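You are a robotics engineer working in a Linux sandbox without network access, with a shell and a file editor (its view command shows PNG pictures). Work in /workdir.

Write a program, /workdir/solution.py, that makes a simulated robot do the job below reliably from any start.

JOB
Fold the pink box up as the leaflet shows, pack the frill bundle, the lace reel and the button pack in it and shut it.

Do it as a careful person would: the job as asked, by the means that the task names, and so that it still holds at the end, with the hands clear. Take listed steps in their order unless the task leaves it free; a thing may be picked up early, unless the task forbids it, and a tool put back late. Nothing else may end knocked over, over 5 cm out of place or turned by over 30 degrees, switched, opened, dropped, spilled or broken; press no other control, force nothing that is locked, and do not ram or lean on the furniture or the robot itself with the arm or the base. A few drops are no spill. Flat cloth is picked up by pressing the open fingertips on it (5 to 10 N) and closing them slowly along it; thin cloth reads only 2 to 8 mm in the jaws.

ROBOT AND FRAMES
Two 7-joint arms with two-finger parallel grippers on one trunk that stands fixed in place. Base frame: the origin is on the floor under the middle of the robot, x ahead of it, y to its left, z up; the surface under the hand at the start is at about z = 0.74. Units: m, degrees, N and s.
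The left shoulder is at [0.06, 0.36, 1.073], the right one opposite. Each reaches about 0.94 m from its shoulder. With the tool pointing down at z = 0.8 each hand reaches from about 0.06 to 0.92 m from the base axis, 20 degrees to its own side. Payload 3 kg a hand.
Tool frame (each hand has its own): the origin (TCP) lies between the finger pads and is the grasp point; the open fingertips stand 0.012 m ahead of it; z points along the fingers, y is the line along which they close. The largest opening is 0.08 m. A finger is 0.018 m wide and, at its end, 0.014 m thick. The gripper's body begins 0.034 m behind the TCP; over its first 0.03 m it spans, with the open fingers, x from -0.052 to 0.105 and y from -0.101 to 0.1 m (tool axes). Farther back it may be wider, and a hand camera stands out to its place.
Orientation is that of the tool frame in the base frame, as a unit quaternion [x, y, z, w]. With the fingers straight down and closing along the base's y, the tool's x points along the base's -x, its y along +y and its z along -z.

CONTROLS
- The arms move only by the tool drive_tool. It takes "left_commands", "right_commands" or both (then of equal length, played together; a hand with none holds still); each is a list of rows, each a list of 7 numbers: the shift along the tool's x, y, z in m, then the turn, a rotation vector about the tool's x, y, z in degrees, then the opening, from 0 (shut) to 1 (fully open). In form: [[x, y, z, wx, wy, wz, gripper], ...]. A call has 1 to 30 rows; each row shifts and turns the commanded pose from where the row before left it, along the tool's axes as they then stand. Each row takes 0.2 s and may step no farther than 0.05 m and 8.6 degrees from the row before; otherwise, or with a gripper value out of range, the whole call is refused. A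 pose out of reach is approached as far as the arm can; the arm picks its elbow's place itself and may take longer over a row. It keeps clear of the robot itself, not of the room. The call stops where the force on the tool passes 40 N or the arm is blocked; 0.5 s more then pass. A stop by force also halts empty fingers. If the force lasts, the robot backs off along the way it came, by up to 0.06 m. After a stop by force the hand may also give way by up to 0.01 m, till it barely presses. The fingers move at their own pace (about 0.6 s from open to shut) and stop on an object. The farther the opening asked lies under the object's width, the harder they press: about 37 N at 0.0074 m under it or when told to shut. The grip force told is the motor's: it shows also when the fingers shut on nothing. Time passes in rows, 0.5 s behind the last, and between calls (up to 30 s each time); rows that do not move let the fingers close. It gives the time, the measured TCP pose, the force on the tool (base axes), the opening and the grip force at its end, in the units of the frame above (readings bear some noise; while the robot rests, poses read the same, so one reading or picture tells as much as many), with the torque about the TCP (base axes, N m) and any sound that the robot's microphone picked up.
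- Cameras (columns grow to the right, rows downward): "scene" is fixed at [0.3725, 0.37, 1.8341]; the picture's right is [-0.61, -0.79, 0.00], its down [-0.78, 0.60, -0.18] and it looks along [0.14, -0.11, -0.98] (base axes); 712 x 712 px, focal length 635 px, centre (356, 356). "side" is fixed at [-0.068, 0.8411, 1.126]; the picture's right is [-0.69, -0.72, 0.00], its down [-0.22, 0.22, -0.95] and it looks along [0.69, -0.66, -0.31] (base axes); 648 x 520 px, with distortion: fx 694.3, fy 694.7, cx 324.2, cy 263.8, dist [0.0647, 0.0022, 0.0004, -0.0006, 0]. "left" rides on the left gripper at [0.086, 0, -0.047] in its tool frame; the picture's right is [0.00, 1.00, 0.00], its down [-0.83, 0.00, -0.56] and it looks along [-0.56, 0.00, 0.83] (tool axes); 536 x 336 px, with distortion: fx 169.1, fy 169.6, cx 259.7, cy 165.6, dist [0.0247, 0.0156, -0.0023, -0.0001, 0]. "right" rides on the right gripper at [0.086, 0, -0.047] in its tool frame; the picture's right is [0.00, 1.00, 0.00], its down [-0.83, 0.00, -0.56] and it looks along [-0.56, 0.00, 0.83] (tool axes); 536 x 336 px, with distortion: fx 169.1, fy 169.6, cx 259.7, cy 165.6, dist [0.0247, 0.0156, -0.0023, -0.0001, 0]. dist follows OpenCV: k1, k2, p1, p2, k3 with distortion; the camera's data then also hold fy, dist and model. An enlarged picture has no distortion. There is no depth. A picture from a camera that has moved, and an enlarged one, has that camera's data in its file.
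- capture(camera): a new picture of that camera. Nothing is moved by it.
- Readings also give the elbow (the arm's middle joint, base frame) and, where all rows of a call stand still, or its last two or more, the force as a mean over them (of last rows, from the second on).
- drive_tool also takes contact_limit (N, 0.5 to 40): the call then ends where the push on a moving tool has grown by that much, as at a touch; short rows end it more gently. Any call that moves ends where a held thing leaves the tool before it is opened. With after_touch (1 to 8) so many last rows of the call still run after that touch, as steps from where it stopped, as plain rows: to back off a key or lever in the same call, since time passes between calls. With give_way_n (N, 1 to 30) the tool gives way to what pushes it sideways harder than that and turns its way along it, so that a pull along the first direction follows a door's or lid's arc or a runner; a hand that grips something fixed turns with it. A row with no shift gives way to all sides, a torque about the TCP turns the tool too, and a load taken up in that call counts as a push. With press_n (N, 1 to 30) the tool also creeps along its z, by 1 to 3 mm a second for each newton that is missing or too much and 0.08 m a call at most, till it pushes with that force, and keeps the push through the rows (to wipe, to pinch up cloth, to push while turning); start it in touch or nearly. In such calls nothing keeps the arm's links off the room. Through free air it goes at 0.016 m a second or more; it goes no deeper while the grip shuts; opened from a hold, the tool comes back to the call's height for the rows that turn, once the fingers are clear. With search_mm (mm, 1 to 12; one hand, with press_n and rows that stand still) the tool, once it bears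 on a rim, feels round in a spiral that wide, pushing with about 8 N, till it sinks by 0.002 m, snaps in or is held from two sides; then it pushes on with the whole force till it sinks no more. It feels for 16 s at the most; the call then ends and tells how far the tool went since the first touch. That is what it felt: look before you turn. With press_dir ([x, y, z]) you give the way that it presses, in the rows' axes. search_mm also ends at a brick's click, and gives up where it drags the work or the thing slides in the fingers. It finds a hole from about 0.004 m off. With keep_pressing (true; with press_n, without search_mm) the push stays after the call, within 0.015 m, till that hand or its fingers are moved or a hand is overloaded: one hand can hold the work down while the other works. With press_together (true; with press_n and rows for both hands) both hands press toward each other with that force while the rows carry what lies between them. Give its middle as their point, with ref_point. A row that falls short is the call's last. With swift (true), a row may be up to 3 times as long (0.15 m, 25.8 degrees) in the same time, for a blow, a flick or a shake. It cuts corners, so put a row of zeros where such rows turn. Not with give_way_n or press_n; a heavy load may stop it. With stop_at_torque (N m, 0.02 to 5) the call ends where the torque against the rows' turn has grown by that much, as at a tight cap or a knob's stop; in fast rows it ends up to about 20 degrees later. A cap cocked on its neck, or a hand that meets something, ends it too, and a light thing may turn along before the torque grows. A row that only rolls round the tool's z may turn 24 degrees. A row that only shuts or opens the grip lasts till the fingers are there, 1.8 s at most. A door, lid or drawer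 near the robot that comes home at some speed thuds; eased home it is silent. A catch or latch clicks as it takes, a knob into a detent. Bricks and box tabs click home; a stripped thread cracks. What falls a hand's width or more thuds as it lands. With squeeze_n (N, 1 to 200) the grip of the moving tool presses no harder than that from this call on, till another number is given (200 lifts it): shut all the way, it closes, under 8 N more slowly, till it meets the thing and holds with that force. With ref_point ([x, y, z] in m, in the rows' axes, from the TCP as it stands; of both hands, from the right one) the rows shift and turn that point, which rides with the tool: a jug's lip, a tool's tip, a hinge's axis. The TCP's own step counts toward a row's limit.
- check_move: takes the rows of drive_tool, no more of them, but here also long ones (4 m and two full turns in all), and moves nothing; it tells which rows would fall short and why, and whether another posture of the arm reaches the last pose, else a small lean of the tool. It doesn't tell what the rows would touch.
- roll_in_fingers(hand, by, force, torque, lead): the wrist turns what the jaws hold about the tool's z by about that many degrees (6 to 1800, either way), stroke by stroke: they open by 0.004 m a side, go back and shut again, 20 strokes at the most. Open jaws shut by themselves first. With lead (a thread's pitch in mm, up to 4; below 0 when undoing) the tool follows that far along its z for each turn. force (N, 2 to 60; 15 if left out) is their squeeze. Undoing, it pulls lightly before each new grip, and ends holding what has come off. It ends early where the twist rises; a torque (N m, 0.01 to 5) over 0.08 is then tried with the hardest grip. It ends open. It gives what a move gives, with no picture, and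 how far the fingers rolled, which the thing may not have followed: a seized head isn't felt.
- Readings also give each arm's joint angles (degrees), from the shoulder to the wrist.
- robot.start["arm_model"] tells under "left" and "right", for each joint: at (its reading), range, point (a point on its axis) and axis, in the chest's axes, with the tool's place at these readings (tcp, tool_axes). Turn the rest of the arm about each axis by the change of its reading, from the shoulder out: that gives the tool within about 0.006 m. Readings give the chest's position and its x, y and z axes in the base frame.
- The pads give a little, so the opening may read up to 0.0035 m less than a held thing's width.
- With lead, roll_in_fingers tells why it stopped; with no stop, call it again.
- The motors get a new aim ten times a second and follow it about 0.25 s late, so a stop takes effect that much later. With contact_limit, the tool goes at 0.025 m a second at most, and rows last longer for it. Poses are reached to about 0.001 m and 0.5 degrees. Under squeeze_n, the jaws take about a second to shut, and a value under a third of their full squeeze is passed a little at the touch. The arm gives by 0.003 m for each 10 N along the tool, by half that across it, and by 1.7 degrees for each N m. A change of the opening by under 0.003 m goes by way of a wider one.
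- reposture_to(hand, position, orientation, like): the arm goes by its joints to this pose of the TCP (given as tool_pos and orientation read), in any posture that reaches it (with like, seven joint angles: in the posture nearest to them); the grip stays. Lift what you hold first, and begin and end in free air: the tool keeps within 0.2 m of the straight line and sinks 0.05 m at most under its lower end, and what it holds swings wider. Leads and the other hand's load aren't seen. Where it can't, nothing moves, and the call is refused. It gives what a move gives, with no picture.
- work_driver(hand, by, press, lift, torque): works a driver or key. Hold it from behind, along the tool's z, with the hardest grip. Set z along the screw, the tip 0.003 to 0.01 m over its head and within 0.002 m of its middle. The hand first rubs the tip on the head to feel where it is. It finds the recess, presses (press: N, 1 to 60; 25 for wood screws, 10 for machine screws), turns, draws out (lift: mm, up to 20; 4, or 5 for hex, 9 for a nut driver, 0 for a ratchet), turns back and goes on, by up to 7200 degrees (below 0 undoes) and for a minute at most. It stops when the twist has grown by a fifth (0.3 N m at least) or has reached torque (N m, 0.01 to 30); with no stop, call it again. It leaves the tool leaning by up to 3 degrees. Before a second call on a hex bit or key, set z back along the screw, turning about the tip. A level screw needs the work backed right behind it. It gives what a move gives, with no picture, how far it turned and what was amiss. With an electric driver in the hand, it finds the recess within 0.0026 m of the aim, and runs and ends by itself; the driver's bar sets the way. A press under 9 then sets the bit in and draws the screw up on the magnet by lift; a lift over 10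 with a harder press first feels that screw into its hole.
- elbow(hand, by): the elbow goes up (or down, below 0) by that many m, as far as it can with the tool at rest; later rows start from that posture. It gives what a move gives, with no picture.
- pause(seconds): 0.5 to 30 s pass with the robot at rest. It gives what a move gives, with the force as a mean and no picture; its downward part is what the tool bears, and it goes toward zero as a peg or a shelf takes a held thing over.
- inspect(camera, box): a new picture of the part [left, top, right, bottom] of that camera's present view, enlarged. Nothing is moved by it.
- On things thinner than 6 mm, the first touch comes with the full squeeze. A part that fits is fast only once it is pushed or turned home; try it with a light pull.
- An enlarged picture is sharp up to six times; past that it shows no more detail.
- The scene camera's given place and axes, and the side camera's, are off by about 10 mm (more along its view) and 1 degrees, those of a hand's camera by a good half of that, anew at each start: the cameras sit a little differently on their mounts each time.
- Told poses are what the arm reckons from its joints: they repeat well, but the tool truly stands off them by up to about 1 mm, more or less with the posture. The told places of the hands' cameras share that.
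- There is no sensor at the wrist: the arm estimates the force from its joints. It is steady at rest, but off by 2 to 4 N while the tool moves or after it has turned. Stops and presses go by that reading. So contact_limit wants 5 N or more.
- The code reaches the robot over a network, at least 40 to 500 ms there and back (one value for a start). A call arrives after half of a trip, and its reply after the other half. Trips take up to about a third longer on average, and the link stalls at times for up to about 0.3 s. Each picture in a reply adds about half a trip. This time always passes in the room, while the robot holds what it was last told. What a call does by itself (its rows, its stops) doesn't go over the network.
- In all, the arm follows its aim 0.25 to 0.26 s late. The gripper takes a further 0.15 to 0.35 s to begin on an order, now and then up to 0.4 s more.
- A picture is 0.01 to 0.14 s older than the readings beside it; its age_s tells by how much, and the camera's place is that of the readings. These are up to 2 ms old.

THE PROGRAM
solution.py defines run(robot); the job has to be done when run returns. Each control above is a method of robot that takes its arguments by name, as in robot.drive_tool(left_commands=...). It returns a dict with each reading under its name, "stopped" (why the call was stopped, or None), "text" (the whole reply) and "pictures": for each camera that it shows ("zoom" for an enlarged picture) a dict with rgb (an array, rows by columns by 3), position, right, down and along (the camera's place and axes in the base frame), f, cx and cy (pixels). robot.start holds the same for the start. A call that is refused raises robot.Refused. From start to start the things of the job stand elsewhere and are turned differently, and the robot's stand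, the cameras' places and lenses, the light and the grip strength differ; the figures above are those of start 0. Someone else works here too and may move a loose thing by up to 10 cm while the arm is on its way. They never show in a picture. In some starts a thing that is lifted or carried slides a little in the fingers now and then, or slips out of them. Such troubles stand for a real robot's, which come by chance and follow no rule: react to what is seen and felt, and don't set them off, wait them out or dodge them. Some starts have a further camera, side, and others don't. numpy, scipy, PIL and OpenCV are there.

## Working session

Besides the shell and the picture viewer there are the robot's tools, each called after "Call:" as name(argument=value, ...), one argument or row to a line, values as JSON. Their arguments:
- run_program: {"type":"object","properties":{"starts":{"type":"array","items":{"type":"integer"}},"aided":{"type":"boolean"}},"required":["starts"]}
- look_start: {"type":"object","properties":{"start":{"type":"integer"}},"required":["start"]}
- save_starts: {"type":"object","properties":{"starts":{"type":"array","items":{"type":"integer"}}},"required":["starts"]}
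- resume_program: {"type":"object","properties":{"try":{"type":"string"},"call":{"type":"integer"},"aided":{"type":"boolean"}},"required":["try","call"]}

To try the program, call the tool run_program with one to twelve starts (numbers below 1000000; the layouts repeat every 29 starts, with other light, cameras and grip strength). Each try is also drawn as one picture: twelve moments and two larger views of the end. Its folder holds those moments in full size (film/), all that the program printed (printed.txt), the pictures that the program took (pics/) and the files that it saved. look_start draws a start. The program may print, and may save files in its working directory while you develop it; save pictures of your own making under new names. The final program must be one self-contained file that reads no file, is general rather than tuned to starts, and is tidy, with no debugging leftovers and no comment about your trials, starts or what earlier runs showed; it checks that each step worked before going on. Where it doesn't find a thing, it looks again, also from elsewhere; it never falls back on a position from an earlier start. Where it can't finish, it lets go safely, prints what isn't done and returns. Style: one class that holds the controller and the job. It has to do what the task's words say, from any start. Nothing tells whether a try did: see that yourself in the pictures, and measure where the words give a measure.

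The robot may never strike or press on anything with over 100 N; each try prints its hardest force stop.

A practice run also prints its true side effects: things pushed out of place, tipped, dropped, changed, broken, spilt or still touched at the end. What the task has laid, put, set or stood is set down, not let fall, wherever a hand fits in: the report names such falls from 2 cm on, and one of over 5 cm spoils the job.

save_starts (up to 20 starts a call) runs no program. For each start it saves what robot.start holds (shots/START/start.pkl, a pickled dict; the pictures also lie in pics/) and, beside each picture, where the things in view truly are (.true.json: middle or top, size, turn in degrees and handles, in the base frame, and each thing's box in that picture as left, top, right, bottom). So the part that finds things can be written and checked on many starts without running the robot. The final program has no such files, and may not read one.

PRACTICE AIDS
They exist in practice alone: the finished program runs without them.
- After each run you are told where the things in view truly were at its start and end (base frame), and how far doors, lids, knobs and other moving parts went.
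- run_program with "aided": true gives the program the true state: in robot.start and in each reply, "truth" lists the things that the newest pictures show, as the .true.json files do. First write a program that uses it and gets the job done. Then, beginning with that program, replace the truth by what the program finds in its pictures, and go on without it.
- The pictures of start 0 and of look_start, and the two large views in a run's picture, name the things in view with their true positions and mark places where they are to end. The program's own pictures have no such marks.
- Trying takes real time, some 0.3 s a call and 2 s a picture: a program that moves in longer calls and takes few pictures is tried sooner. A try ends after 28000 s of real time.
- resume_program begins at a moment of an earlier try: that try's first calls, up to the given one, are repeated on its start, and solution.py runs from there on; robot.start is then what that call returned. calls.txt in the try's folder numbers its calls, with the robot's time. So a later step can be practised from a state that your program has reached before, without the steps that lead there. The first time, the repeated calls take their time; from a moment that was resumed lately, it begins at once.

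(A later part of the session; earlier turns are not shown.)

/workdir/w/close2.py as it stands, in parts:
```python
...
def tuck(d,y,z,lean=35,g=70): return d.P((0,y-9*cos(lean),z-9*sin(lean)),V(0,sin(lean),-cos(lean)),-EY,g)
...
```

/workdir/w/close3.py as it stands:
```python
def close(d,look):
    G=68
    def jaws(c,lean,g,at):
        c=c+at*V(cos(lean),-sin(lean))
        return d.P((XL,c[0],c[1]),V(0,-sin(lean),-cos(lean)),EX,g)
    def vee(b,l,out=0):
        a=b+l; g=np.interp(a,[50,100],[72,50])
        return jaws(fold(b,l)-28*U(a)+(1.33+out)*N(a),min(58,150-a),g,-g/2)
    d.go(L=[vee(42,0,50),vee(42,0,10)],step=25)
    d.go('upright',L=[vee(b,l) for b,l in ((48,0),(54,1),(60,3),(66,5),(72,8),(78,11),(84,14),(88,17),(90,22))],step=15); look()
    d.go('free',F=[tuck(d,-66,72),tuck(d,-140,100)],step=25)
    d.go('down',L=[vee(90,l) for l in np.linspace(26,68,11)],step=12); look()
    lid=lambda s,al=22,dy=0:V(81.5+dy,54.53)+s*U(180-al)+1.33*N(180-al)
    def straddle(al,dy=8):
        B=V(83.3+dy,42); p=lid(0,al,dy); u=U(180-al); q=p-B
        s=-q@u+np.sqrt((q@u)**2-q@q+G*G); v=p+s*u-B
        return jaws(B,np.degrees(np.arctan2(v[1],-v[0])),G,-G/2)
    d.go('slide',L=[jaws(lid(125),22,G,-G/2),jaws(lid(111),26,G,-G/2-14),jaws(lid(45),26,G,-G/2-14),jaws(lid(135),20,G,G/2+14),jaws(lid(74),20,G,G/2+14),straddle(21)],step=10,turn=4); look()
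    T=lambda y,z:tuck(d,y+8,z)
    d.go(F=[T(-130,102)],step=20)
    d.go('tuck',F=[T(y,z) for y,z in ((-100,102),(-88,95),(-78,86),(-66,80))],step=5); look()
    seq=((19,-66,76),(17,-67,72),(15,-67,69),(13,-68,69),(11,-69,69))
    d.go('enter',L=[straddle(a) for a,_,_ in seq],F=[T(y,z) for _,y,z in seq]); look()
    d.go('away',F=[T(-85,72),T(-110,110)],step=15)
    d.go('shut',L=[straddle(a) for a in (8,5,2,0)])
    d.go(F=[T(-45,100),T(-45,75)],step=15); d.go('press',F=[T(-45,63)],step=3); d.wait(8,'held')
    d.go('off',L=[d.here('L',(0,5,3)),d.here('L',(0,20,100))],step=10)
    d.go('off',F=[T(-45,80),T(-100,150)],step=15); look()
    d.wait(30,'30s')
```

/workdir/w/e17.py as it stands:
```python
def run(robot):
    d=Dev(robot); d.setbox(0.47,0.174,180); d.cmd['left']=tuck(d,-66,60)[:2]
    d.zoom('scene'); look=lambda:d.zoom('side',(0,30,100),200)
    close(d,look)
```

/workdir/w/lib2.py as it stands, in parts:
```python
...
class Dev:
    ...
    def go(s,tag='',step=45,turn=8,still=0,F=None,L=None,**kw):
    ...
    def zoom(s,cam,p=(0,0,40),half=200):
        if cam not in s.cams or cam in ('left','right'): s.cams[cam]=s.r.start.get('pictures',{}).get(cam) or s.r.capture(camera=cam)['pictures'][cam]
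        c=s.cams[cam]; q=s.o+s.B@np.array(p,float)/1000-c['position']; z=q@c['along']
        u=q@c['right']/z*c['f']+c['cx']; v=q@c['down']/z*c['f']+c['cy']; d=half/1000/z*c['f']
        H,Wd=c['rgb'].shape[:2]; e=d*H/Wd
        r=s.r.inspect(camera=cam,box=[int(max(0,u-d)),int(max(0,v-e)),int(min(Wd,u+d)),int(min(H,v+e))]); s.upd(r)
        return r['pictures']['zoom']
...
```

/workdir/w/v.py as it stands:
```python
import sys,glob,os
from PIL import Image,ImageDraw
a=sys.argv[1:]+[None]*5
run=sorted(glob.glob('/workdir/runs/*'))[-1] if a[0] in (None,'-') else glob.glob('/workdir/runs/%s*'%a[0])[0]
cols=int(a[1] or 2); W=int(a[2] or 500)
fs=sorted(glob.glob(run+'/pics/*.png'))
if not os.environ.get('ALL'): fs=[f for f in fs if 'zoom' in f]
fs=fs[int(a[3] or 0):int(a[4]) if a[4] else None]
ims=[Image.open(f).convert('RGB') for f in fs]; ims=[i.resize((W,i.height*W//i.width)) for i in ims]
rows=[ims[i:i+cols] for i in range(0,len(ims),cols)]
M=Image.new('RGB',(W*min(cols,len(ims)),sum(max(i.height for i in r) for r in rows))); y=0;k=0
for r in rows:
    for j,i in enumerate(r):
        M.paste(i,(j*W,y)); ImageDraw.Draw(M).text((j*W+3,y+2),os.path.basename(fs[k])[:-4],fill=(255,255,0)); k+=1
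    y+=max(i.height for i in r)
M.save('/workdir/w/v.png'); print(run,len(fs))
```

Call:
resume_program(
  try="029_start12",
  call=160,
  aided=true,
)

```text
start 12: the program ran to its end; ended at 442 s after 24 calls; force stops 1, the hardest at 40 N; side effects: box flap is still touched; picture: runs/030_start12/film.png
truly, at the start (base frame, m): pink box middle [0.527, 0.117, 0.741], turned -179.0 degrees; frill bundle middle [0.369, 0.333, 0.75], turned -104.0 degrees; pink box inside top [0.527, 0.115, 0.743], turned -179.0 degrees; lace reel middle [0.513, -0.315, 0.75], turned 19.0 degrees; button pack middle [0.411, -0.267, 0.75], turned -13.0 degrees; pink box lid flap middle [0.533, -0.193, 0.741], turned to 0.0 degrees (shut 90.0, open 0.0); pink box inner wall middle [0.524, 0.284, 0.741], turned to -0.0 degrees (shut 90.0, open 0.0); pink box wall top middle [0.524, 0.255, 0.741], turned to -0.0 degrees (shut 90.0, open 0.0); pink box front wall middle [0.525, 0.225, 0.741], turned to -0.0 degrees (shut 90.0, open 0.0); pink box lid middle [0.531, -0.094, 0.741], turned to 0.0 degrees (shut 90.0, open 0.0); pink box left lid wing middle [0.649, -0.095, 0.741], turned to 0.0 degrees (shut 90.0, open 0.0); pink box right front ear middle [0.397, 0.222, 0.741], turned to -0.0 degrees (shut 90.0, open 0.0); pink box left front ear middle [0.653, 0.227, 0.741], turned to -0.0 degrees (shut 90.0, open 0.0); pink box right lid wing middle [0.414, -0.1, 0.741], turned to 0.0 degrees (shut 90.0, open 0.0); pink box back wall middle [0.529, 0.009, 0.741], turned to -0.0 degrees (shut 90.0, open 0.0); pink box left back ear middle [0.657, 0.012, 0.741], turned to 0.0 degrees (shut 90.0, open 0.0)
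truly, at the end (base frame, m): pink box middle [0.47, 0.062, 0.741], turned -179.0 degrees; frill bundle middle [0.369, 0.333, 0.75], turned -104.0 degrees; pink box inside top [0.47, 0.06, 0.743], turned -179.0 degrees; lace reel middle [0.513, -0.315, 0.75], turned 19.0 degrees; button pack middle [0.408, -0.274, 0.75], turned -4.0 degrees; pink box lid flap middle [0.469, 0.12, 0.89], turned to -11.0 degrees (shut 90.0, open 0.0); pink box lid middle [0.47, 0.039, 0.835], turned to 64.4 degrees (shut 90.0, open 0.0); pink box wall top middle [0.468, 0.14, 0.794], turned to 94.7 degrees (shut 90.0, open 0.0); pink box left lid wing middle [0.568, 0.055, 0.819], turned to 88.0 degrees (shut 90.0, open 0.0); pink box right lid wing middle [0.372, 0.051, 0.819], turned to 88.0 degrees (shut 90.0, open 0.0); pink box inner wall middle [0.468, 0.136, 0.768], turned to 84.6 degrees (shut 90.0, open 0.0); pink box front wall middle [0.468, 0.144, 0.768], turned to 89.5 degrees (shut 90.0, open 0.0); pink box left side middle [0.571, 0.064, 0.768], turned to 89.8 degrees (shut 90.0, open 0.0); pink box right side middle [0.368, 0.06, 0.768], turned to 89.8 degrees (shut 90.0, open 0.0); pink box back wall middle [0.472, -0.023, 0.768], turned to 83.6 degrees (shut 90.0, open 0.0); pink box left back ear middle [0.544, -0.015, 0.768], turned to 89.2 degrees (shut 90.0, open 0.0)
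truly, parts that move: pink box lid flap turns from 90 (shut) to 0 (open) degrees: 0 at the start, -68.1 to 105.5 on the way, -11 at the end; pink box inner wall turns from 90 (shut) to 0 (open) degrees: -0 at the start, -0 to 99.2 on the way, 84.6 at the end; pink box wall top turns from 90 (shut) to 0 (open) degrees: -0 at the start, -0 to 94.7 on the way, 94.7 at the end; pink box front wall turns from 90 (shut) to 0 (open) degrees: -0 at the start, -0 to 89.6 on the way, 89.5 at the end; pink box lid turns from 90 (shut) to 0 (open) degrees: 0 at the start, -0.5 to 95.4 on the way, 64.4 at the end; pink box left lid wing turns from 90 (shut) to 0 (open) degrees: 0 at the start, 0 to 89.4 on the way, 88 at the end; pink box right front ear turns from 90 (shut) to 0 (open) degrees: -0 at the start, -0 to 89.6 on the way, 89.6 at the end; pink box left front ear turns from 90 (shut) to 0 (open) degrees: -0 at the start, -0 to 89.7 on the way, 89.6 at the end
upright: r(-11,17,187) F(-2,5,2) g50.4 Rs=89 Ls=89 Rfe=90 Lfe=90 fw=90 wt=80 iw=99 lid=20 flap=64 Rw=88 Lw=89 |0,0,2 y0 t1 
free: l(1,-148,95) F(-1,2,-1) g69.9 Ls=89 Lfe=90 Lbe=90 fw=90 wt=80 iw=99 bw=90 lid=19 flap=67 Rw=88 Lw=89 |0,-6,1 y0 t0 
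   !! right hand out of reach, approached as far as the arm can: row 11 (row 11: the arm would meet the other arm; short by 0.009 m and 3.0 degrees)
down: r(-16,-56,121) F(4,23,25) g50.4 Rs=89 Ls=89 Lfe=90 fw=90 wt=80 iw=99 bw=90 lid=57 flap=71 Rw=88 Lw=89 |-4,-12,1 y0 t0 
slide: r(-4,65,71) e(6,1,12) F(1,-6,26) g66.6 Rs=89 Ls=89 Lfe=90 fw=89 wt=86 iw=93 bw=88 lid=93 flap=-44 Rw=88 Lw=89 |2,108,1 y1 t0 
tuck: l(1,-65,75) F(-1,0,-1) g69.9 Rs=90 Ls=90 Lfe=90 fw=89 wt=86 iw=93 bw=88 lid=95 flap=-68 Rw=88 Lw=88 |2,109,1 y1 t0 
enter: l(1,-69,65) F(0,2,-0) g69.9 r(-5,63,69) e(6,3,14) F(4,5,29) g67.9 Rs=90 Ls=90 Lfe=90 fw=89 wt=88 iw=91 bw=88 lid=95 flap=-65 Rw=88 Lw=88 |2,109,4 y1 t1 
away: l(0,-109,105) F(0,1,1) g69.9 Rs=90 Ls=90 Lfe=90 fw=89 wt=92 iw=87 bw=88 lid=95 flap=-62 Rw=88 Lw=88 |2,108,3 y1 t1 
shut: r(-6,58,69) e(4,0,20) F(8,2,38) g67.6 Rs=90 Ls=90 Lfe=90 fw=89 wt=93 iw=86 bw=88 lid=95 flap=-60 Rw=88 Lw=88 |1,108,10 y1 t6 
press: l(1,-44,58) F(0,0,0) g69.9 Rs=90 Ls=90 Lfe=90 fw=89 wt=93 iw=86 bw=87 lid=94 flap=-52 Rw=88 Lw=88 |-0,108,8 y1 t4 
held: Rs=90 Ls=90 Lfe=90 fw=90 wt=95 iw=84 bw=88 lid=92 flap=-19 Rw=88 Lw=88 |-0,109,1 y1 t0 stopped (right hand): the force on the tool passed its limit at 40 N (the r
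off: r(-7,76,162) e(3,-3,13) F(-1,2,-2) g68.4 Rs=90 Ls=90 Lfe=90 fw=90 wt=95 iw=84 bw=84 lid=64 flap=-11 Rw=88 Lw=88 |-0,112,1 y1 t0 
off: l(0,-99,144) F(-1,1,-0) g69.9 Rs=90 Ls=90 Lfe=90 fw=90 wt=95 iw=84 bw=84 lid=64 flap=-11 Rw=88 Lw=88 |-0,112,1 y1 t0 
30s: Rs=90 Ls=90 Lfe=90 fw=90 wt=95 iw=85 bw=84 lid=64 flap=-11 Rw=88 Lw=88 |-0,112,1 y1 t0
```

```bash
cd /workdir; python3 w/v.py - 3 420 1 4; sed -n '161,185p' runs/030_start12/calls.txt | tr '\n' ';'; python3 -c "
import pickle;s=pickle.load(open('shots/12/start.pkl','rb'));print(s['arm_model'])"
```

```text
/workdir/runs/030_start12 3
161 366.4 s inspect;162 368.9 s drive_tool;163 373.9 s drive_tool;164 374.4 s capture;165 375.0 s inspect;166 377.0 s drive_tool;167 380.1 s drive_tool;168 380.4 s inspect;169 386.7 s drive_tool;170 387.1 s inspect;171 388.3 s drive_tool;172 392.2 s drive_tool;173 392.6 s inspect;174 394.7 s drive_tool;175 395.0 s inspect;176 398.0 s drive_tool;177 399.7 s drive_tool;178 402.0 s drive_tool;179 403.7 s drive_tool;180 405.3 s pause;181 408.4 s drive_tool;182 410.9 s drive_tool;183 411.3 s inspect;184 442.3 s pause;{'left': {'at': [4.46, -11.94, 4.65, 142.97, 1.25, 48.94, 8.22], 'range': [[-164.0, 164.0], [-99.0, 99.0], [-164.0, 164.0], [6.0, 174.0], [-164.0, 164.0], [-33.0, 179.0], [-209.0, 119.0]], 'point': [[0.06, 0.36, 0.0], [0.06, 0.36, 0.0], [-0.0052, 0.3651, 0.3092], [0.0745, 0.3522, 0.3262], [0.4145, 0.3015, 0.1361], [0.4145, 0.3015, 0.1361], [0.5016, 0.289, 0.0291]], 'axis': [[0.0, 0.0, -1.0], [0.0778, 0.997, 0.0], [0.2063, -0.0161, -0.9784], [0.1566, 0.9875, 0.0168], [-0.7463, 0.1072, 0.6569], [0.1424, 0.9898, 0.0003], [-0.0001, -0.0003, 1.0]], 'slides': [False, False, False, False, False, False, False], 'tcp': [0.5016, 0.289, -0.0709], 'tool_axes': [[-1.0, -0.0006, -0.0001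], [-0.0006, 1.0, 0.0003], [0.0001, 0.0003, -1.0]]}, 'right': {'at': [14.22, 6.63, 4.31, 122.84, -0.56, 50.63, 18.87], 'range': [[-164.0, 164.0], [-99.0, 99.0], [-164.0, 164.0], [6.0, 174.0], [-164.0, 164.0], [-33.0, 179.0], [-209.0, 119.0]], 'point': [[0.06, -0.36, 0.0], [0.06, -0.36, 0.0], [0.0953, -0.351, 0.3139], [0.173, -0.325, 0.3044], [0.5035, -0.2128, 0.1241], [0.5035, -0.2128, 0.1241], [0.5866, -0.1842, 0.017]], 'axis': [[0.0, 0.0, 1.0], [-0.2457, 0.9694, 0.0], [0.1119, 0.0284, 0.9933], [-0.3173, 0.9483, 0.0087], [0.7306, 0.2503, -0.6353], [-0.3231, 0.9464, 0.0012], [-0.0017, 0.0007, -1.0]], 'slides': [False, False, False, False, False, False, False], 'tcp': [0.5864, -0.1842, -0.083], 'tool_axes': [[-1.0, 0.0004, 0.0017], [0.0004, 1.0, 0.0007], [-0.0017, 0.0007, -1.0]]}}
```

View /workdir/w/v.png

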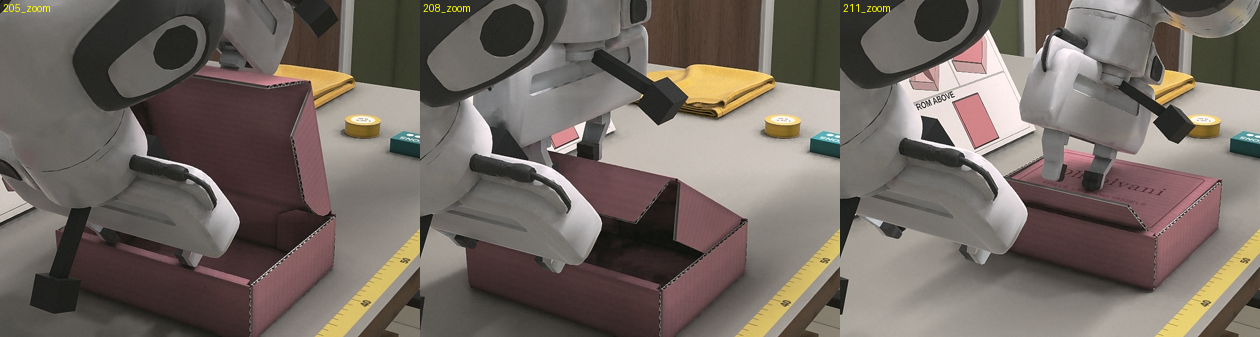

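```bash
cd /workdir; python3 - <<'EOF'
s=open('w/close3.py').read()
s=s.replace("tuck(d,-66,72),tuck(d,-140,100)],step=25","tuck(d,-66,72),tuck(d,-130,100),tuck(d,-230,130)],step=35")
s=s.replace("d.go('slide',L=[jaws(lid(125),22,G,-G/2),jaws(lid(111),26,G,-G/2-14),jaws(lid(45),26,G,-G/2-14),jaws(lid(135),20,G,G/2+14),jaws(lid(74),20,G,G/2+14),straddle(21)],step=10,turn=4); look()",
"""d.go('lean',L=[jaws(lid(125),22,50,-25),jaws(lid(111),40,50,-39)],step=10,turn=6)
    d.go('back',L=[jaws(lid(60),40,50,-39)],step=10)
    d.go('swap',L=[jaws(lid(60),22,50,-39),jaws(lid(138),18,50,39)],step=10,turn=4)
    d.go('slide',L=[jaws(lid(74),18,G,G/2+14),straddle(21)],step=10,turn=4); look()""")
open('w/close3.py','w').write(s)
EOF
w/mk.sh w/front.py w/lid.py w/close.py w/close2.py w/close3.py w/e17.py
```

```text
(no output)
```

Call:
resume_program(
  try="029_start12",
  call=160,
  aided=true,
)

```text
start 12: the program ran to its end; ended at 456 s after 27 calls; force stops 0; side effects: none; picture: runs/031_start12/film.png
truly, at the start (base frame, m): pink box middle [0.527, 0.117, 0.741], turned -179.0 degrees; frill bundle middle [0.369, 0.333, 0.75], turned -104.0 degrees; pink box inside top [0.527, 0.115, 0.743], turned -179.0 degrees; lace reel middle [0.513, -0.315, 0.75], turned 19.0 degrees; button pack middle [0.411, -0.267, 0.75], turned -13.0 degrees; pink box lid flap middle [0.533, -0.193, 0.741], turned to 0.0 degrees (shut 90.0, open 0.0); pink box inner wall middle [0.524, 0.284, 0.741], turned to -0.0 degrees (shut 90.0, open 0.0); pink box wall top middle [0.524, 0.255, 0.741], turned to -0.0 degrees (shut 90.0, open 0.0); pink box front wall middle [0.525, 0.225, 0.741], turned to -0.0 degrees (shut 90.0, open 0.0); pink box lid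 middle [0.531, -0.094, 0.741], turned to 0.0 degrees (shut 90.0, open 0.0); pink box left lid wing middle [0.649, -0.095, 0.741], turned to 0.0 degrees (shut 90.0, open 0.0); pink box right front ear middle [0.397, 0.222, 0.741], turned to -0.0 degrees (shut 90.0, open 0.0); pink box left front ear middle [0.653, 0.227, 0.741], turned to -0.0 degrees (shut 90.0, open 0.0); pink box right lid wing middle [0.414, -0.1, 0.741], turned to 0.0 degrees (shut 90.0, open 0.0); pink box back wall middle [0.529, 0.009, 0.741], turned to -0.0 degrees (shut 90.0, open 0.0); pink box left back ear middle [0.657, 0.012, 0.741], turned to 0.0 degrees (shut 90.0, open 0.0)
truly, at the end (base frame, m): pink box middle [0.469, 0.185, 0.741], turned 180.0 degrees; frill bundle middle [0.369, 0.333, 0.75], turned -104.0 degrees; lace reel middle [0.513, -0.315, 0.75], turned 19.0 degrees; button pack middle [0.408, -0.274, 0.75], turned -4.0 degrees; pink box wall top middle [0.469, 0.263, 0.795], turned to 80.2 degrees (shut 90.0, open 0.0); pink box inner wall middle [0.469, 0.26, 0.77], turned to 99.0 degrees (shut 90.0, open 0.0); pink box front wall middle [0.469, 0.267, 0.768], turned to 89.5 degrees (shut 90.0, open 0.0); pink box lid flap middle [0.469, 0.255, 0.769], turned to 86.7 degrees (shut 90.0, open 0.0); pink box back wall middle [0.469, 0.102, 0.768], turned to 88.1 degrees (shut 90.0, open 0.0); pink box lid middle [0.469, 0.178, 0.793], turned to 93.2 degrees (shut 90.0, open 0.0); pink box left back ear middle [0.542, 0.106, 0.768], turned to 89.5 degrees (shut 90.0, open 0.0); pink box right front ear middle [0.397, 0.263, 0.768], turned to 89.6 degrees (shut 90.0, open 0.0); pink box right back ear middle [0.397, 0.106, 0.768], turned to 89.5 degrees (shut 90.0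, open 0.0); pink box left lid wing middle [0.567, 0.181, 0.772], turned to 89.3 degrees (shut 90.0, open 0.0); pink box left side middle [0.571, 0.185, 0.768], turned to 89.5 degrees (shut 90.0, open 0.0); pink box right lid wing middle [0.372, 0.181, 0.772], turned to 88.0 degrees (shut 90.0, open 0.0)
truly, parts that move: pink box lid flap turns from 90 (shut) to 0 (open) degrees: 0 at the start, 0 to 128.4 on the way, 86.7 at the end; pink box inner wall turns from 90 (shut) to 0 (open) degrees: -0 at the start, -0 to 99.1 on the way, 99 at the end; pink box wall top turns from 90 (shut) to 0 (open) degrees: -0 at the start, -0 to 80.2 on the way, 80.2 at the end; pink box front wall turns from 90 (shut) to 0 (open) degrees: -0 at the start, -0 to 89.6 on the way, 89.5 at the end; pink box lid turns from 90 (shut) to 0 (open) degrees: 0 at the start, -0.5 to 93.2 on the way, 93.2 at the end; pink box left lid wing turns from 90 (shut) to 0 (open) degrees: 0 at the start, 0 to 89.4 on the way, 89.3 at the end; pink box right front ear turns from 90 (shut) to 0 (open) degrees: -0 at the start, -0 to 89.6 on the way, 89.6 at the end; pink box left front ear turns from 90 (shut) to 0 (open) degrees: -0 at the start, -0 to -0 on the way, -0 at the end
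upright: r(-11,17,187) F(-2,5,1) g50.4 Rs=89 Ls=89 Rfe=90 fw=90 wt=80 iw=99 bw=90 lid=20 flap=65 Rw=88 Lw=89 |0,0,3 y0 t1 
free: l(1,-237,125) F(1,1,-0) g69.9 Ls=89 Rbe=90 Lbe=90 fw=90 wt=80 iw=99 bw=90 lid=18 flap=68 Rw=88 Lw=89 |0,-8,1 y0 t0 
down: r(-11,-58,100) F(-1,2,2) g50.4 Rs=89 Ls=89 Rfe=90 fw=90 wt=80 iw=99 bw=90 lid=66 flap=72 Rw=88 Lw=89 |0,-5,1 y0 t0 
lean: r(-12,-51,123) e(-2,-1,0) F(-2,4,1) g50.2 Rs=89 Ls=89 Rfe=90 fw=90 wt=80 iw=99 bw=90 lid=65 flap=63 Rw=88 Lw=89 |0,-12,1 y0 t0 
back: r(-11,-3,103) F(0,1,4) g50.2 Ls=89 Rbe=89 Lbe=89 fw=90 wt=80 iw=99 bw=85 lid=70 flap=63 Rw=88 Lw=89 |0,-11,1 y0 t0 
swap: r(-11,-9,95) F(-1,3,0) g50.4 Ls=89 Rbe=90 Lbe=90 fw=90 wt=80 iw=99 bw=88 lid=68 flap=63 Rw=88 Lw=89 |0,-11,1 y0 t0 
slide: r(-11,62,60) F(-2,2,4) g68.6 Rs=89 Ls=89 Rbe=89 Lbe=89 wt=80 iw=99 bw=85 lid=67 flap=63 Rw=88 Lw=89 |1,-13,1 y0 t0 
tuck: l(1,-67,75) F(0,-2,-1) g69.9 Rfe=90 Rbe=89 Lbe=89 fw=90 wt=80 iw=99 bw=85 lid=68 flap=120 Rw=88 Lw=89 |1,-10,1 y0 t0 
enter: l(0,-70,64) e(0,-2,0) F(0,0,-2) g69.9 r(-11,60,56) F(0,6,7) g68.4 Rfe=90 Rbe=89 Lbe=89 fw=90 wt=80 iw=99 bw=87 lid=76 flap=128 Rw=88 Lw=89 |0,-10,1 y0 t0 
away: l(1,-110,104) F(0,1,-0) g69.9 Ls=89 Rfe=90 Rbe=89 Lbe=89 fw=90 wt=80 iw=99 bw=87 lid=78 flap=94 Lw=89 |0,-11,1 y0 t0 
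shut: r(-11,58,50) F(-1,3,6) g68.4 Ls=89 Rfe=90 Rbe=90 Lbe=90 fw=90 wt=80 iw=99 bw=88 lid=90 flap=89 Lw=89 |1,-11,1 y0 t0 
press: l(1,-46,59) F(0,3,1) g70.2 Rfe=90 Rbe=90 Lbe=90 fw=90 wt=80 iw=99 bw=88 lid=93 flap=87 Rw=88 Lw=89 |1,-11,1 y0 t0 
held: Rfe=90 Rbe=90 Lbe=90 fw=90 wt=80 iw=99 bw=88 lid=93 flap=87 Rw=88 Lw=89 |1,-11,1 y0 t0 
off: r(-10,78,148) F(-1,2,-2) g68.4 Rs=90 Ls=90 Rfe=90 fw=90 wt=80 iw=99 bw=88 lid=93 flap=87 Rw=88 Lw=89 |1,-11,1 y0 t0 
off: l(1,-100,145) F(-1,0,-2) g69.9 Ls=90 Rfe=90 Rbe=90 Lbe=90 fw=90 wt=80 iw=99 bw=88 lid=93 flap=87 Lw=89 |1,-11,1 y0 t0 
30s: Ls=90 Rfe=90 Rbe=90 Lbe=90 fw=90 wt=80 iw=99 bw=88 lid=93 flap=87 Lw=89 |1,-11,1 y0 t0
```

```bash
cd /workdir; python3 w/v.py - 3 420 1 7; sed -n '161,190p' runs/031_start12/calls.txt | tr '\n' ';'
```

```text
/workdir/runs/031_start12 6
161 366.4 s inspect;162 368.9 s drive_tool;163 373.9 s drive_tool;164 374.3 s capture;165 374.9 s inspect;166 377.9 s drive_tool;167 381.0 s drive_tool;168 381.4 s inspect;169 384.9 s drive_tool;170 387.0 s drive_tool;171 389.1 s drive_tool;172 392.4 s drive_tool;173 392.8 s inspect;174 395.8 s drive_tool;175 399.7 s drive_tool;176 400.1 s inspect;177 402.1 s drive_tool;178 402.5 s inspect;179 404.8 s drive_tool;180 406.5 s drive_tool;181 408.7 s drive_tool;182 410.4 s drive_tool;183 419.3 s pause;184 422.4 s drive_tool;185 424.8 s drive_tool;186 425.2 s inspect;187 456.2 s pause;
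```

View /workdir/w/v.png

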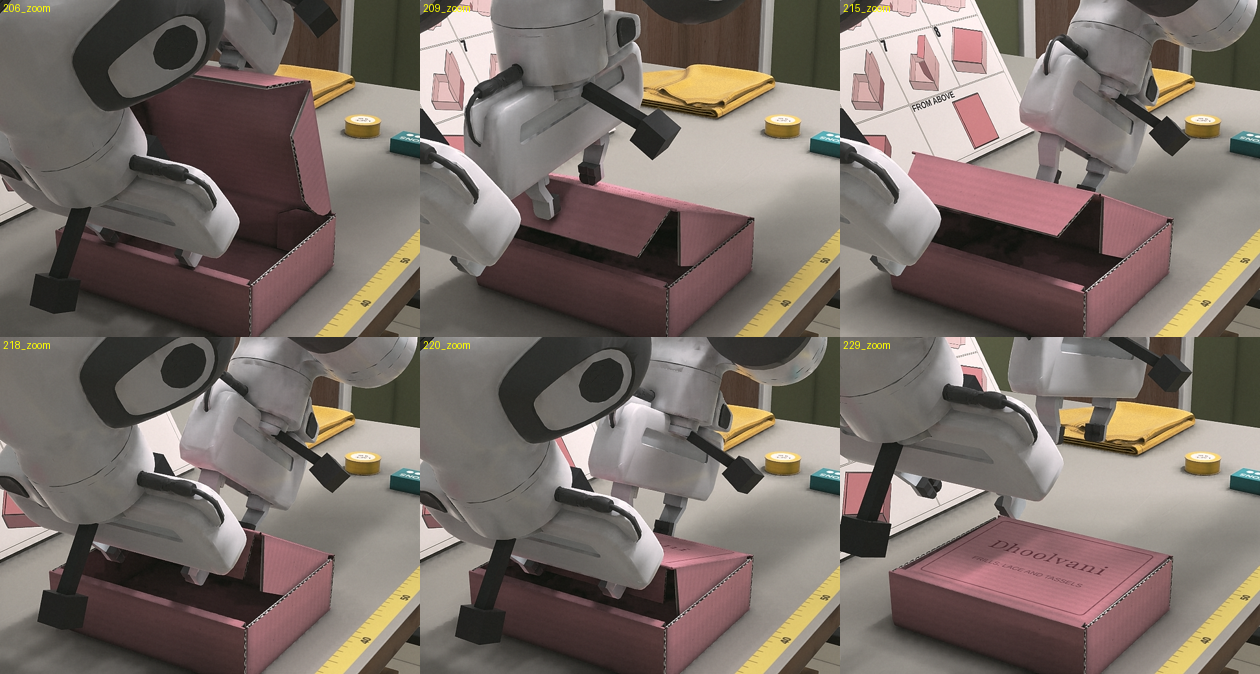

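```bash
cd /workdir; cat w/top.py; python3 - <<'EOF'
import json,pickle,numpy as np
for s in range(29):
    T={}
    for c in ('scene','side','left','right'):
        try:
            j=json.load(open(f'shots/{s}/pics/000_{c}.true.json'))
        except: continue
        for t in (j['things'] if isinstance(j,dict) else j): T[t['name']]=t
    st=pickle.load(open(f'shots/{s}/start.pkl','rb')); c=st['pictures']['scene']
    o=f"{s:2d} "
    for n in ('pink box','frill bundle','lace reel','button pack'):
        t=T.get(n); o+=(f"{n[:1]}({t['centre'][0]*1000:.0f},{t['centre'][1]*1000:.0f},{t['yaw']%360:.0f}) " if t else n[:1]+'? ')
    print(o,'cam',np.round(c['position'],2).tolist(),int(c['f']),c['rgb'].shape[:2],'side' in st['pictures'], [k for k in T if 'pink box' not in k and k not in('frill bundle','lace reel','button pack')] if s<2 else '')
EOF
python3 -c "
from PIL import Image
for i in range(3): print(Image.open('/workdir/w/m%d.png'%i).size)"
```

```text
import pickle, numpy as np, cv2, json
from PIL import Image
ims=[]
for s in range(29):
    m=pickle.load(open(f'shots/{s}/start.pkl','rb'))['pictures']['scene']
    S=0.0035
    y,x=np.meshgrid(np.arange(0.7,-0.7,-S),np.arange(0.95,0.15,-S))
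    q=np.stack([x,y,0*x+.741],-1)-m['position']; z=q@m['along']; u=q@m['right']/z*m['f']+m['cx']-.5; v=q@m['down']/z*m['f']+m['cy']-.5
    im=cv2.remap(m['rgb'],u.astype('f4'),v.astype('f4'),cv2.INTER_LINEAR)
    h=cv2.cvtColor(im,cv2.COLOR_RGB2HSV)
    k=((h[...,0]>21)&(h[...,0]<36)&(h[...,1]>70)&(h[...,2]>80)&(x<0.55)&(abs(y)<0.5))
    P=np.c_[x[k],y[k]]; best=None
    rng=np.random.default_rng(0)
    for _ in range(300):
        a,b=P[rng.integers(len(P),size=2)]
        if abs(a[1]-b[1])<0.1: continue
        sl=(b[0]-a[0])/(b[1]-a[1]); i=abs(P[:,0]-a[0]-sl*(P[:,1]-a[1]))<0.008
        if best is None or i.sum()>best.sum(): best=i
    c=np.polyfit(P[best,1],P[best,0],1)
    T={}
    for cc in ['scene','left','right','side']:
        for t in json.load(open(f'shots/{s}/pics/000_{cc}.true.json'))['things']: T[t['name']]=t
    print(s,'tape x0 %.3f yaw %.0f'%(c[1],-np.degrees(np.arctan(c[0]))),'y',P[best,1].min().round(2),P[best,1].max().round(2),'box',T['pink box']['centre'][:2],T['pink box']['yaw'])
    for xx in (0.3,0.5,0.7): cv2.line(im,(0,int((0.95-xx)/S)),(12,int((0.95-xx)/S)),(255,255,0),1)
    cv2.line(im,(200,220),(200,229),(255,255,0),1)
    cv2.putText(im,str(s),(5,20),0,.7,(255,255,0),2); ims.append(im)
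ims.append(ims[0]*0)
Image.fromarray(np.vstack([np.hstack(ims[r*5:r*5+5]) for r in range(6)])).save('w/v.png')
 0 p(589,255,166) f(509,540,183) l(628,-276,346) b(641,-136,337)  cam [0.37, 0.37, 1.83] 635 (712, 712) True []
 1 p(589,149,172) f(434,408,158) l(454,-420,192) b(606,-362,299)  cam [0.25, -0.15, 1.83] 631 (712, 712) True ['box leaflet']
 2 p(623,76,193) f(584,382,274) l(452,-215,50) b(633,-432,329)  cam [0.4, -0.12, 1.86] 619 (712, 712) True 
 3 p(549,118,178) f(517,480,144) l(446,-406,121) b(524,-302,101)  cam [0.67, -0.1, 2.21] 863 (712, 712) True 
 4 p(536,170,180) f(490,570,231) l(389,-344,78) b(488,-236,142)  cam [0.07, -0.01, 2.16] 870 (712, 712) True 
 5 p(501,164,175) f(463,423,301) l(442,-303,168) b(609,-188,262)  cam [0.35, 0.07, 1.79] 635 (712, 712) True 
 6 p(583,63,159) f(505,394,324) l(683,-401,338) b(737,-233,300)  cam [0.36, -0.03, 1.83] 657 (712, 712) True 
 7 p(570,13,182) f(475,329,338) l(471,-384,48) b(427,-512,110)  cam [0.15, -0.28, 2.18] 886 (712, 712) True 
 8 p(456,122,190) f(570,399,8) l(532,-313,151) b(334,-263,169)  cam [0.09, -0.1, 1.75] 793 (712, 712) True 
 9 p(565,156,149) f(526,456,253) l(509,-227,30) b(643,-340,279)  cam [0.38, 0.29, 1.8] 645 (712, 712) True 
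10 p(682,25,173) f(607,262,226) l(665,-520,109) b(507,-533,297)  cam [0.32, -0.25, 1.82] 540 (712, 712) True 
11 p(634,146,168) f(491,358,25) l(527,-444,265) b(677,-449,93)  cam [0.28, -0.19, 1.8] 522 (712, 712) True 
12 p(527,117,181) f(369,333,256) l(513,-315,19) b(411,-267,347)  cam [0.17, 0.03, 1.75] 691 (712, 712) True 
13 p(474,97,170) f(342,371,252) l(342,-343,171) b(434,-367,140)  cam [0.2, 0.06, 1.81] 615 (712, 712) True 
14 p(583,102,167) f(549,468,12) l(625,-324,126) b(593,-420,207)  cam [0.78, 0.05, 1.84] 531 (712, 712) True 
15 p(461,-80,24) f(507,340,96) l(499,-544,345) b(400,-470,310)  cam [0.19, -0.32, 1.82] 914 (712, 712) True 
16 p(584,206,189) f(424,434,188) l(445,-236,290) b(568,-343,8)  cam [0.29, -0.06, 1.85] 560 (712, 712) True 
17 p(494,89,185) f(465,439,353) l(533,-470,80) b(352,-351,75)  cam [0.21, 0.02, 2.22] 840 (712, 712) True 
18 p(415,22,203) f(479,272,77) l(300,-320,336) b(475,-490,67)  cam [0.14, 0.06, 1.78] 627 (712, 712) True 
19 p(558,111,200) f(580,538,65) l(603,-418,214) b(489,-382,265)  cam [0.12, 0.05, 1.83] 552 (712, 712) True 
20 p(426,130,200) f(494,364,103) l(596,-277,324) b(466,-290,88)  cam [0.08, 0.05, 1.73] 649 (712, 712) True 
21 p(508,60,187) f(563,357,154) l(699,-279,234) b(554,-369,131)  cam [0.75, 0.14, 1.77] 549 (712, 712) True 
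22 p(518,87,187) f(516,363,271) l(420,-374,284) b(553,-329,120)  cam [0.68, -0.07, 2.16] 978 (712, 712) True 
23 p(513,79,182) f(502,461,171) l(406,-344,88) b(568,-331,93)  cam [0.69, 0.03, 2.16] 799 (712, 712) True 
24 p(599,122,198) f(477,345,23) l(698,-280,150) b(477,-159,102)  cam [0.36, -0.13, 1.75] 597 (712, 712) True 
25 p(686,84,170) f(619,407,189) l(651,-430,176) b(493,-326,345)  cam [0.5, 0.32, 1.81] 583 (712, 712) True 
26 p(462,58,191) f(602,291,184) l(659,-253,272) b(457,-342,270)  cam [0.68, -0.13, 2.17] 828 (712, 712) True 
27 p(474,26,198) f(519,344,319) l(522,-373,35) b(497,-494,128)  cam [0.12, -0.09, 1.8] 579 (712, 712) True 
28 p(511,177,192) f(444,420,11) l(365,-267,307) b(317,-103,208)  cam [0.03, 0.07, 1.74] 609 (712, 712) True 
(2000, 1500)
(2000, 1500)
(2000, 1500)
```

```bash
cd /workdir; python3 w/top.py | awk '{printf "%s:%s ", $1,$4}'; python3 -c "
import json
j=json.load(open('/workdir/shots/1/pics/000_scene.true.json'))
for t in j['things']:
    if t['name'] in('box leaflet','pink box','lace reel','pink box lid'): print(t)
print([t['name'] for t in j['things']])"
```

```text
0:0.379 1:0.359 2:0.414 3:0.288 4:0.330 5:0.393 6:0.414 7:0.369 8:0.257 9:0.401 10:0.394 11:0.404 12:0.306 13:0.285 14:0.362 15:0.274 16:0.348 17:0.260 18:0.280 19:0.376 20:0.250 21:0.368 22:0.320 23:0.313 24:0.372 25:0.418 26:0.327 27:0.337 28:0.272 {'name': 'pink box', 'centre': [0.589, 0.149, 0.741], 'size': [0.203, 0.163, 0.003], 'yaw': 172.0, 'tilt': 0, 'foot_top_z': [0.74, 0.743], 'box': [314, 271, 453, 393]}
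{'name': 'lace reel', 'centre': [0.454, -0.42, 0.75], 'size': [0.052, 0.052, 0.02], 'yaw': -168.0, 'tilt': 0, 'foot_top_z': [0.74, 0.76]}
{'name': 'box leaflet', 'centre': [0.867, 0.087, 0.873], 'size': [0.42, 0.193, 0.265], 'yaw': -92.0, 'tilt': 0, 'foot_top_z': [0.74, 1.005], 'box': [406, 86, 675, 374]}
['pink box', 'frill bundle', 'pink box inside', 'lace reel', 'button pack', 'pink box front wall', 'pink box wall top', 'pink box inner wall', 'pink box left front ear', 'pink box right front ear', 'pink box left side', 'pink box right side', 'pink box back wall', 'pink box left back ear', 'pink box right back ear', 'box leaflet']
```

View /workdir/w/v.png

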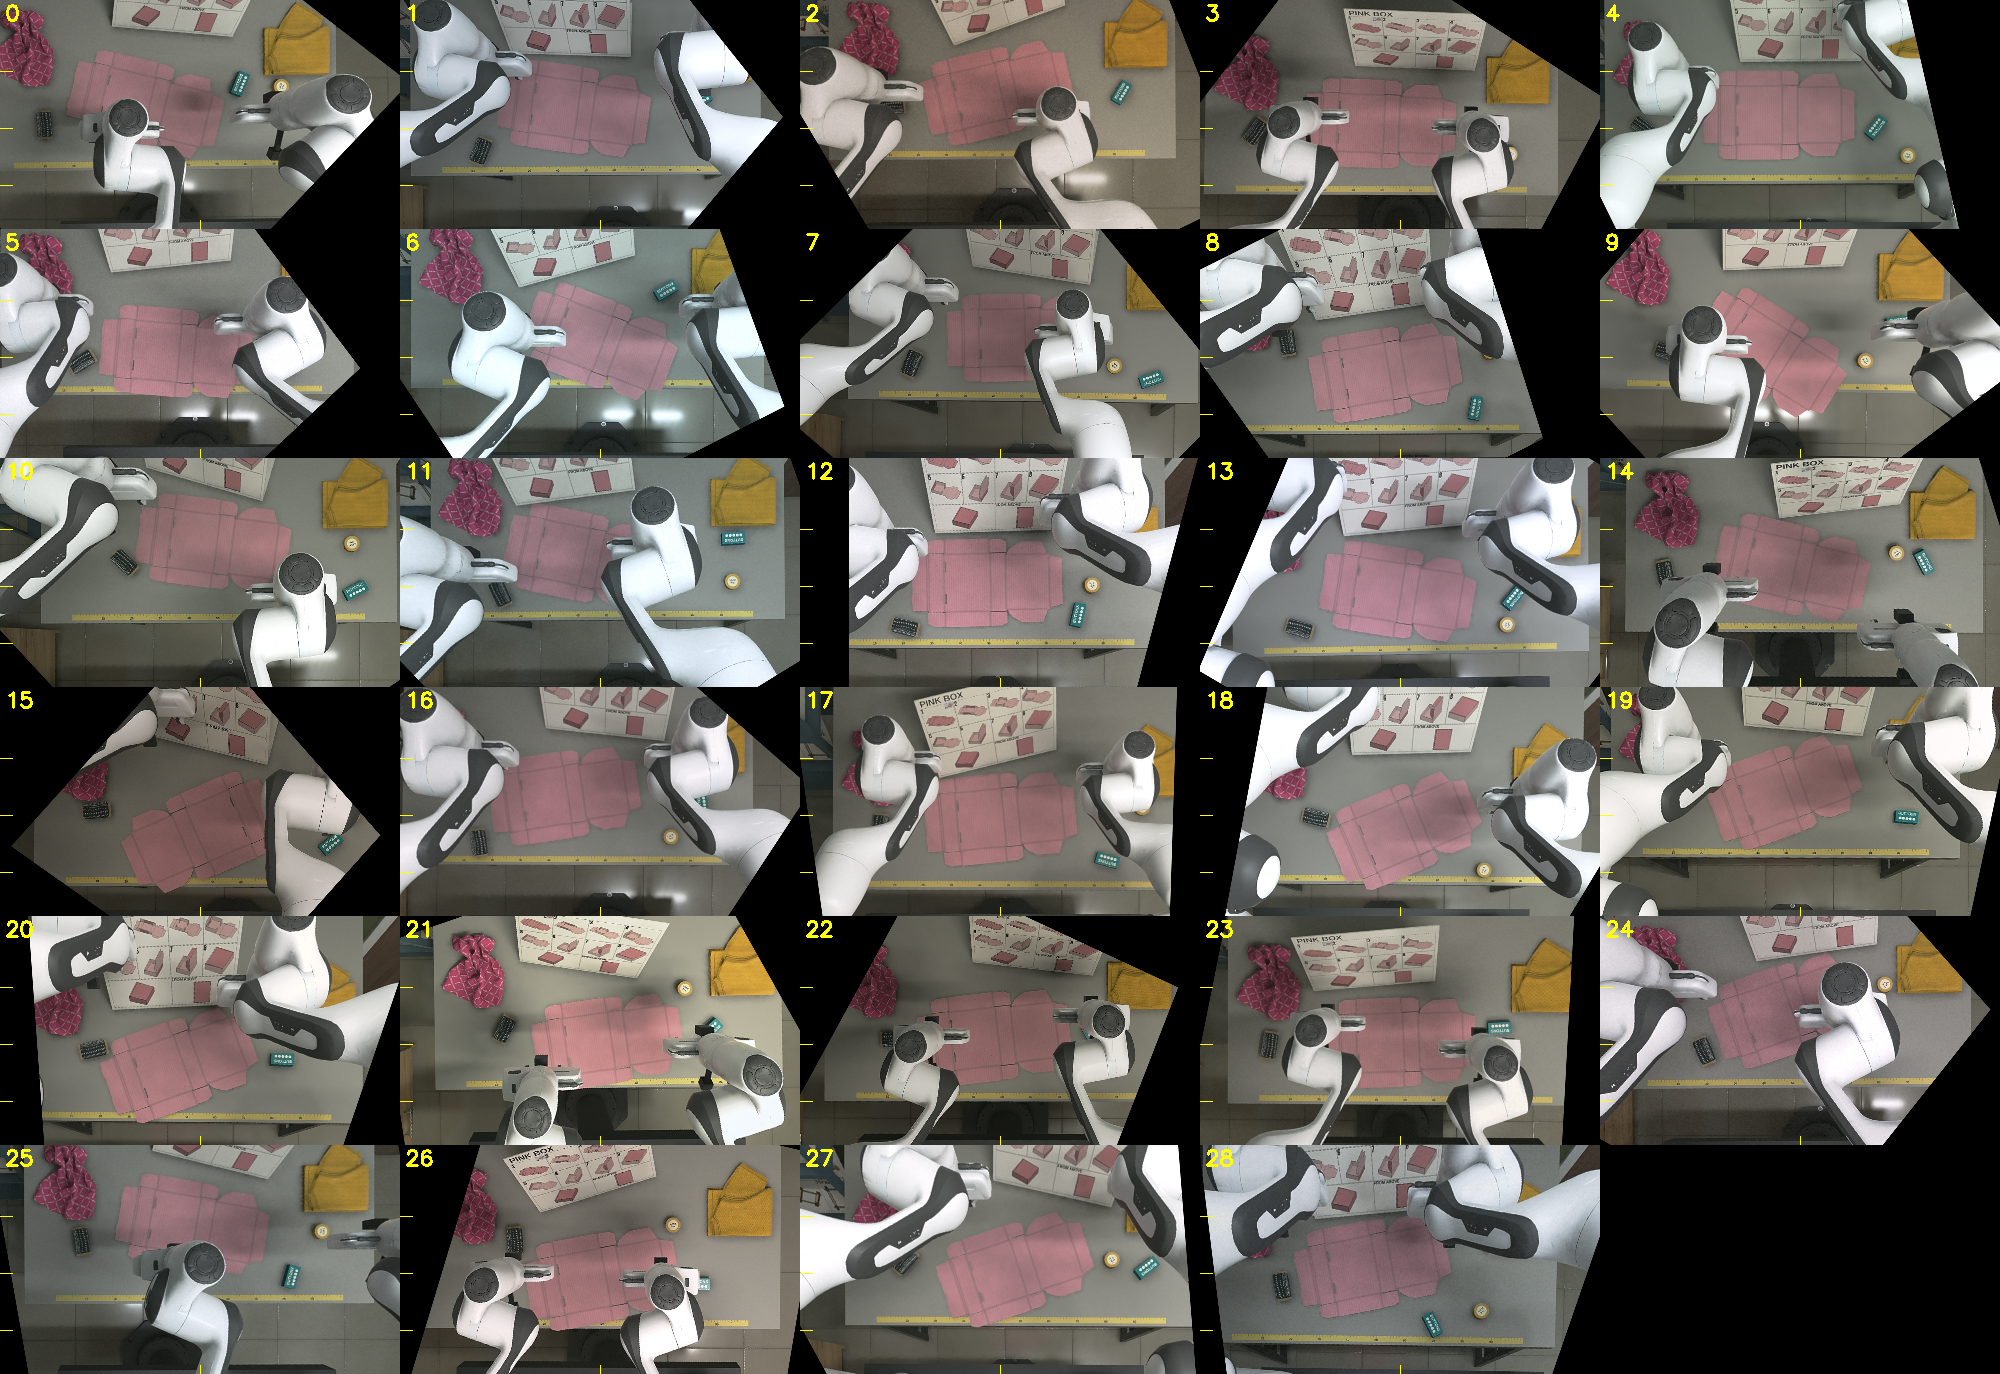

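```bash
cd /workdir
python3 - <<'EOF'
import json,pickle,numpy as np,glob
from PIL import Image
P=[]
for s in range(29):
    st=pickle.load(open(f'shots/{s}/start.pkl','rb'))
    P.append(list(st['left_tool_pos'])+list(st['right_tool_pos'])+list(np.abs(st['left_orientation']))+list(np.abs(st['right_orientation'])))
    for c in ('scene','side','left','right'):
        j=json.load(open(f'shots/{s}/pics/000_{c}.true.json'))
        t=[t for t in j['things'] if t['name']=='box leaflet']
        if t: print(s,t[0]['centre'][:2],t[0]['yaw'],end='; '); break
P=np.array(P); np.set_printoptions(precision=2,suppress=True,linewidth=200); print('\n',P.min(0),'\n',P.max(0))
print({k:(v if k!='rgb' else v.shape) for k,v in st['pictures']['left'].items()})
print([ (pickle.load(open(f'shots/{s}/start.pkl','rb'))['pictures']['left']['rgb'].shape[:2],int(pickle.load(open(f'shots/{s}/start.pkl','rb'))['pictures']['left']['f'])) for s in range(0,29,2)])
f=sorted(glob.glob('runs/031_start12/pics/*zoom.json'))[0]; print(open(f).read()[:700], Image.open(f[:-4]+'png').size)
ims=[Image.open(f'shots/{s}/pics/000_{c}.png').convert('RGB').resize((536,336)) for s,c in ((0,'left'),(2,'right'),(5,'right'),(13,'right'),(23,'left'),(26,'left'))]
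M=Image.new('RGB',(536*3,672))
for i,m in enumerate(ims): M.paste(m,(i%3*536,i//3*336))
M.save('w/v.png')
EOF
```

```text
1 [0.867, 0.087] -92.0; 4 [0.817, 0.024] -90.0; 8 [0.774, 0.105] -82.0; 15 [0.815, -0.066] -103.0; 18 [0.805, -0.058] -88.0; 20 [0.744, 0.097] -86.0; 23 [0.806, 0.107] -85.0; 
 [ 0.45  0.01  0.97  0.43 -0.41  0.98  0.    1.    0.    0.    0.    1.    0.    0.  ] 
 [ 0.67  0.4   1.08  0.66 -0.06  1.07  0.    1.    0.    0.    0.    1.    0.    0.  ]
{'position': array([0.43, 0.29, 1.08]), 'right': array([-0.,  1., -0.]), 'down': array([0.83, 0.  , 0.56]), 'along': array([ 0.56, -0.  , -0.83]), 'f': 169.1, 'cx': 259.7, 'cy': 165.6, 'fy': 169.6, 'dist': array([ 0.02,  0.02, -0.  , -0.  ,  0.  ]), 'model': 'radial', 'age_s': 0.046, 'rgb': (336, 536, 3)}
[((336, 536), 169), ((336, 536), 169), ((336, 536), 169), ((336, 536), 169), ((336, 536), 169), ((336, 536), 169), ((336, 536), 169), ((336, 536), 169), ((336, 536), 169), ((336, 536), 169), ((336, 536), 169), ((336, 536), 169), ((336, 536), 169), ((336, 536), 169), ((336, 536), 169)]
{"position": [0.1652, 0.0324, 1.7488], "right": [-0.1286, -0.9917, 0.0], "down": [-0.9589, 0.1243, -0.2549], "along": [0.2528, -0.0328, -0.967], "f": 1790.5, "cx": 677.0, "cy": 406.5, "age_s": 0.026} (712, 712)
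```

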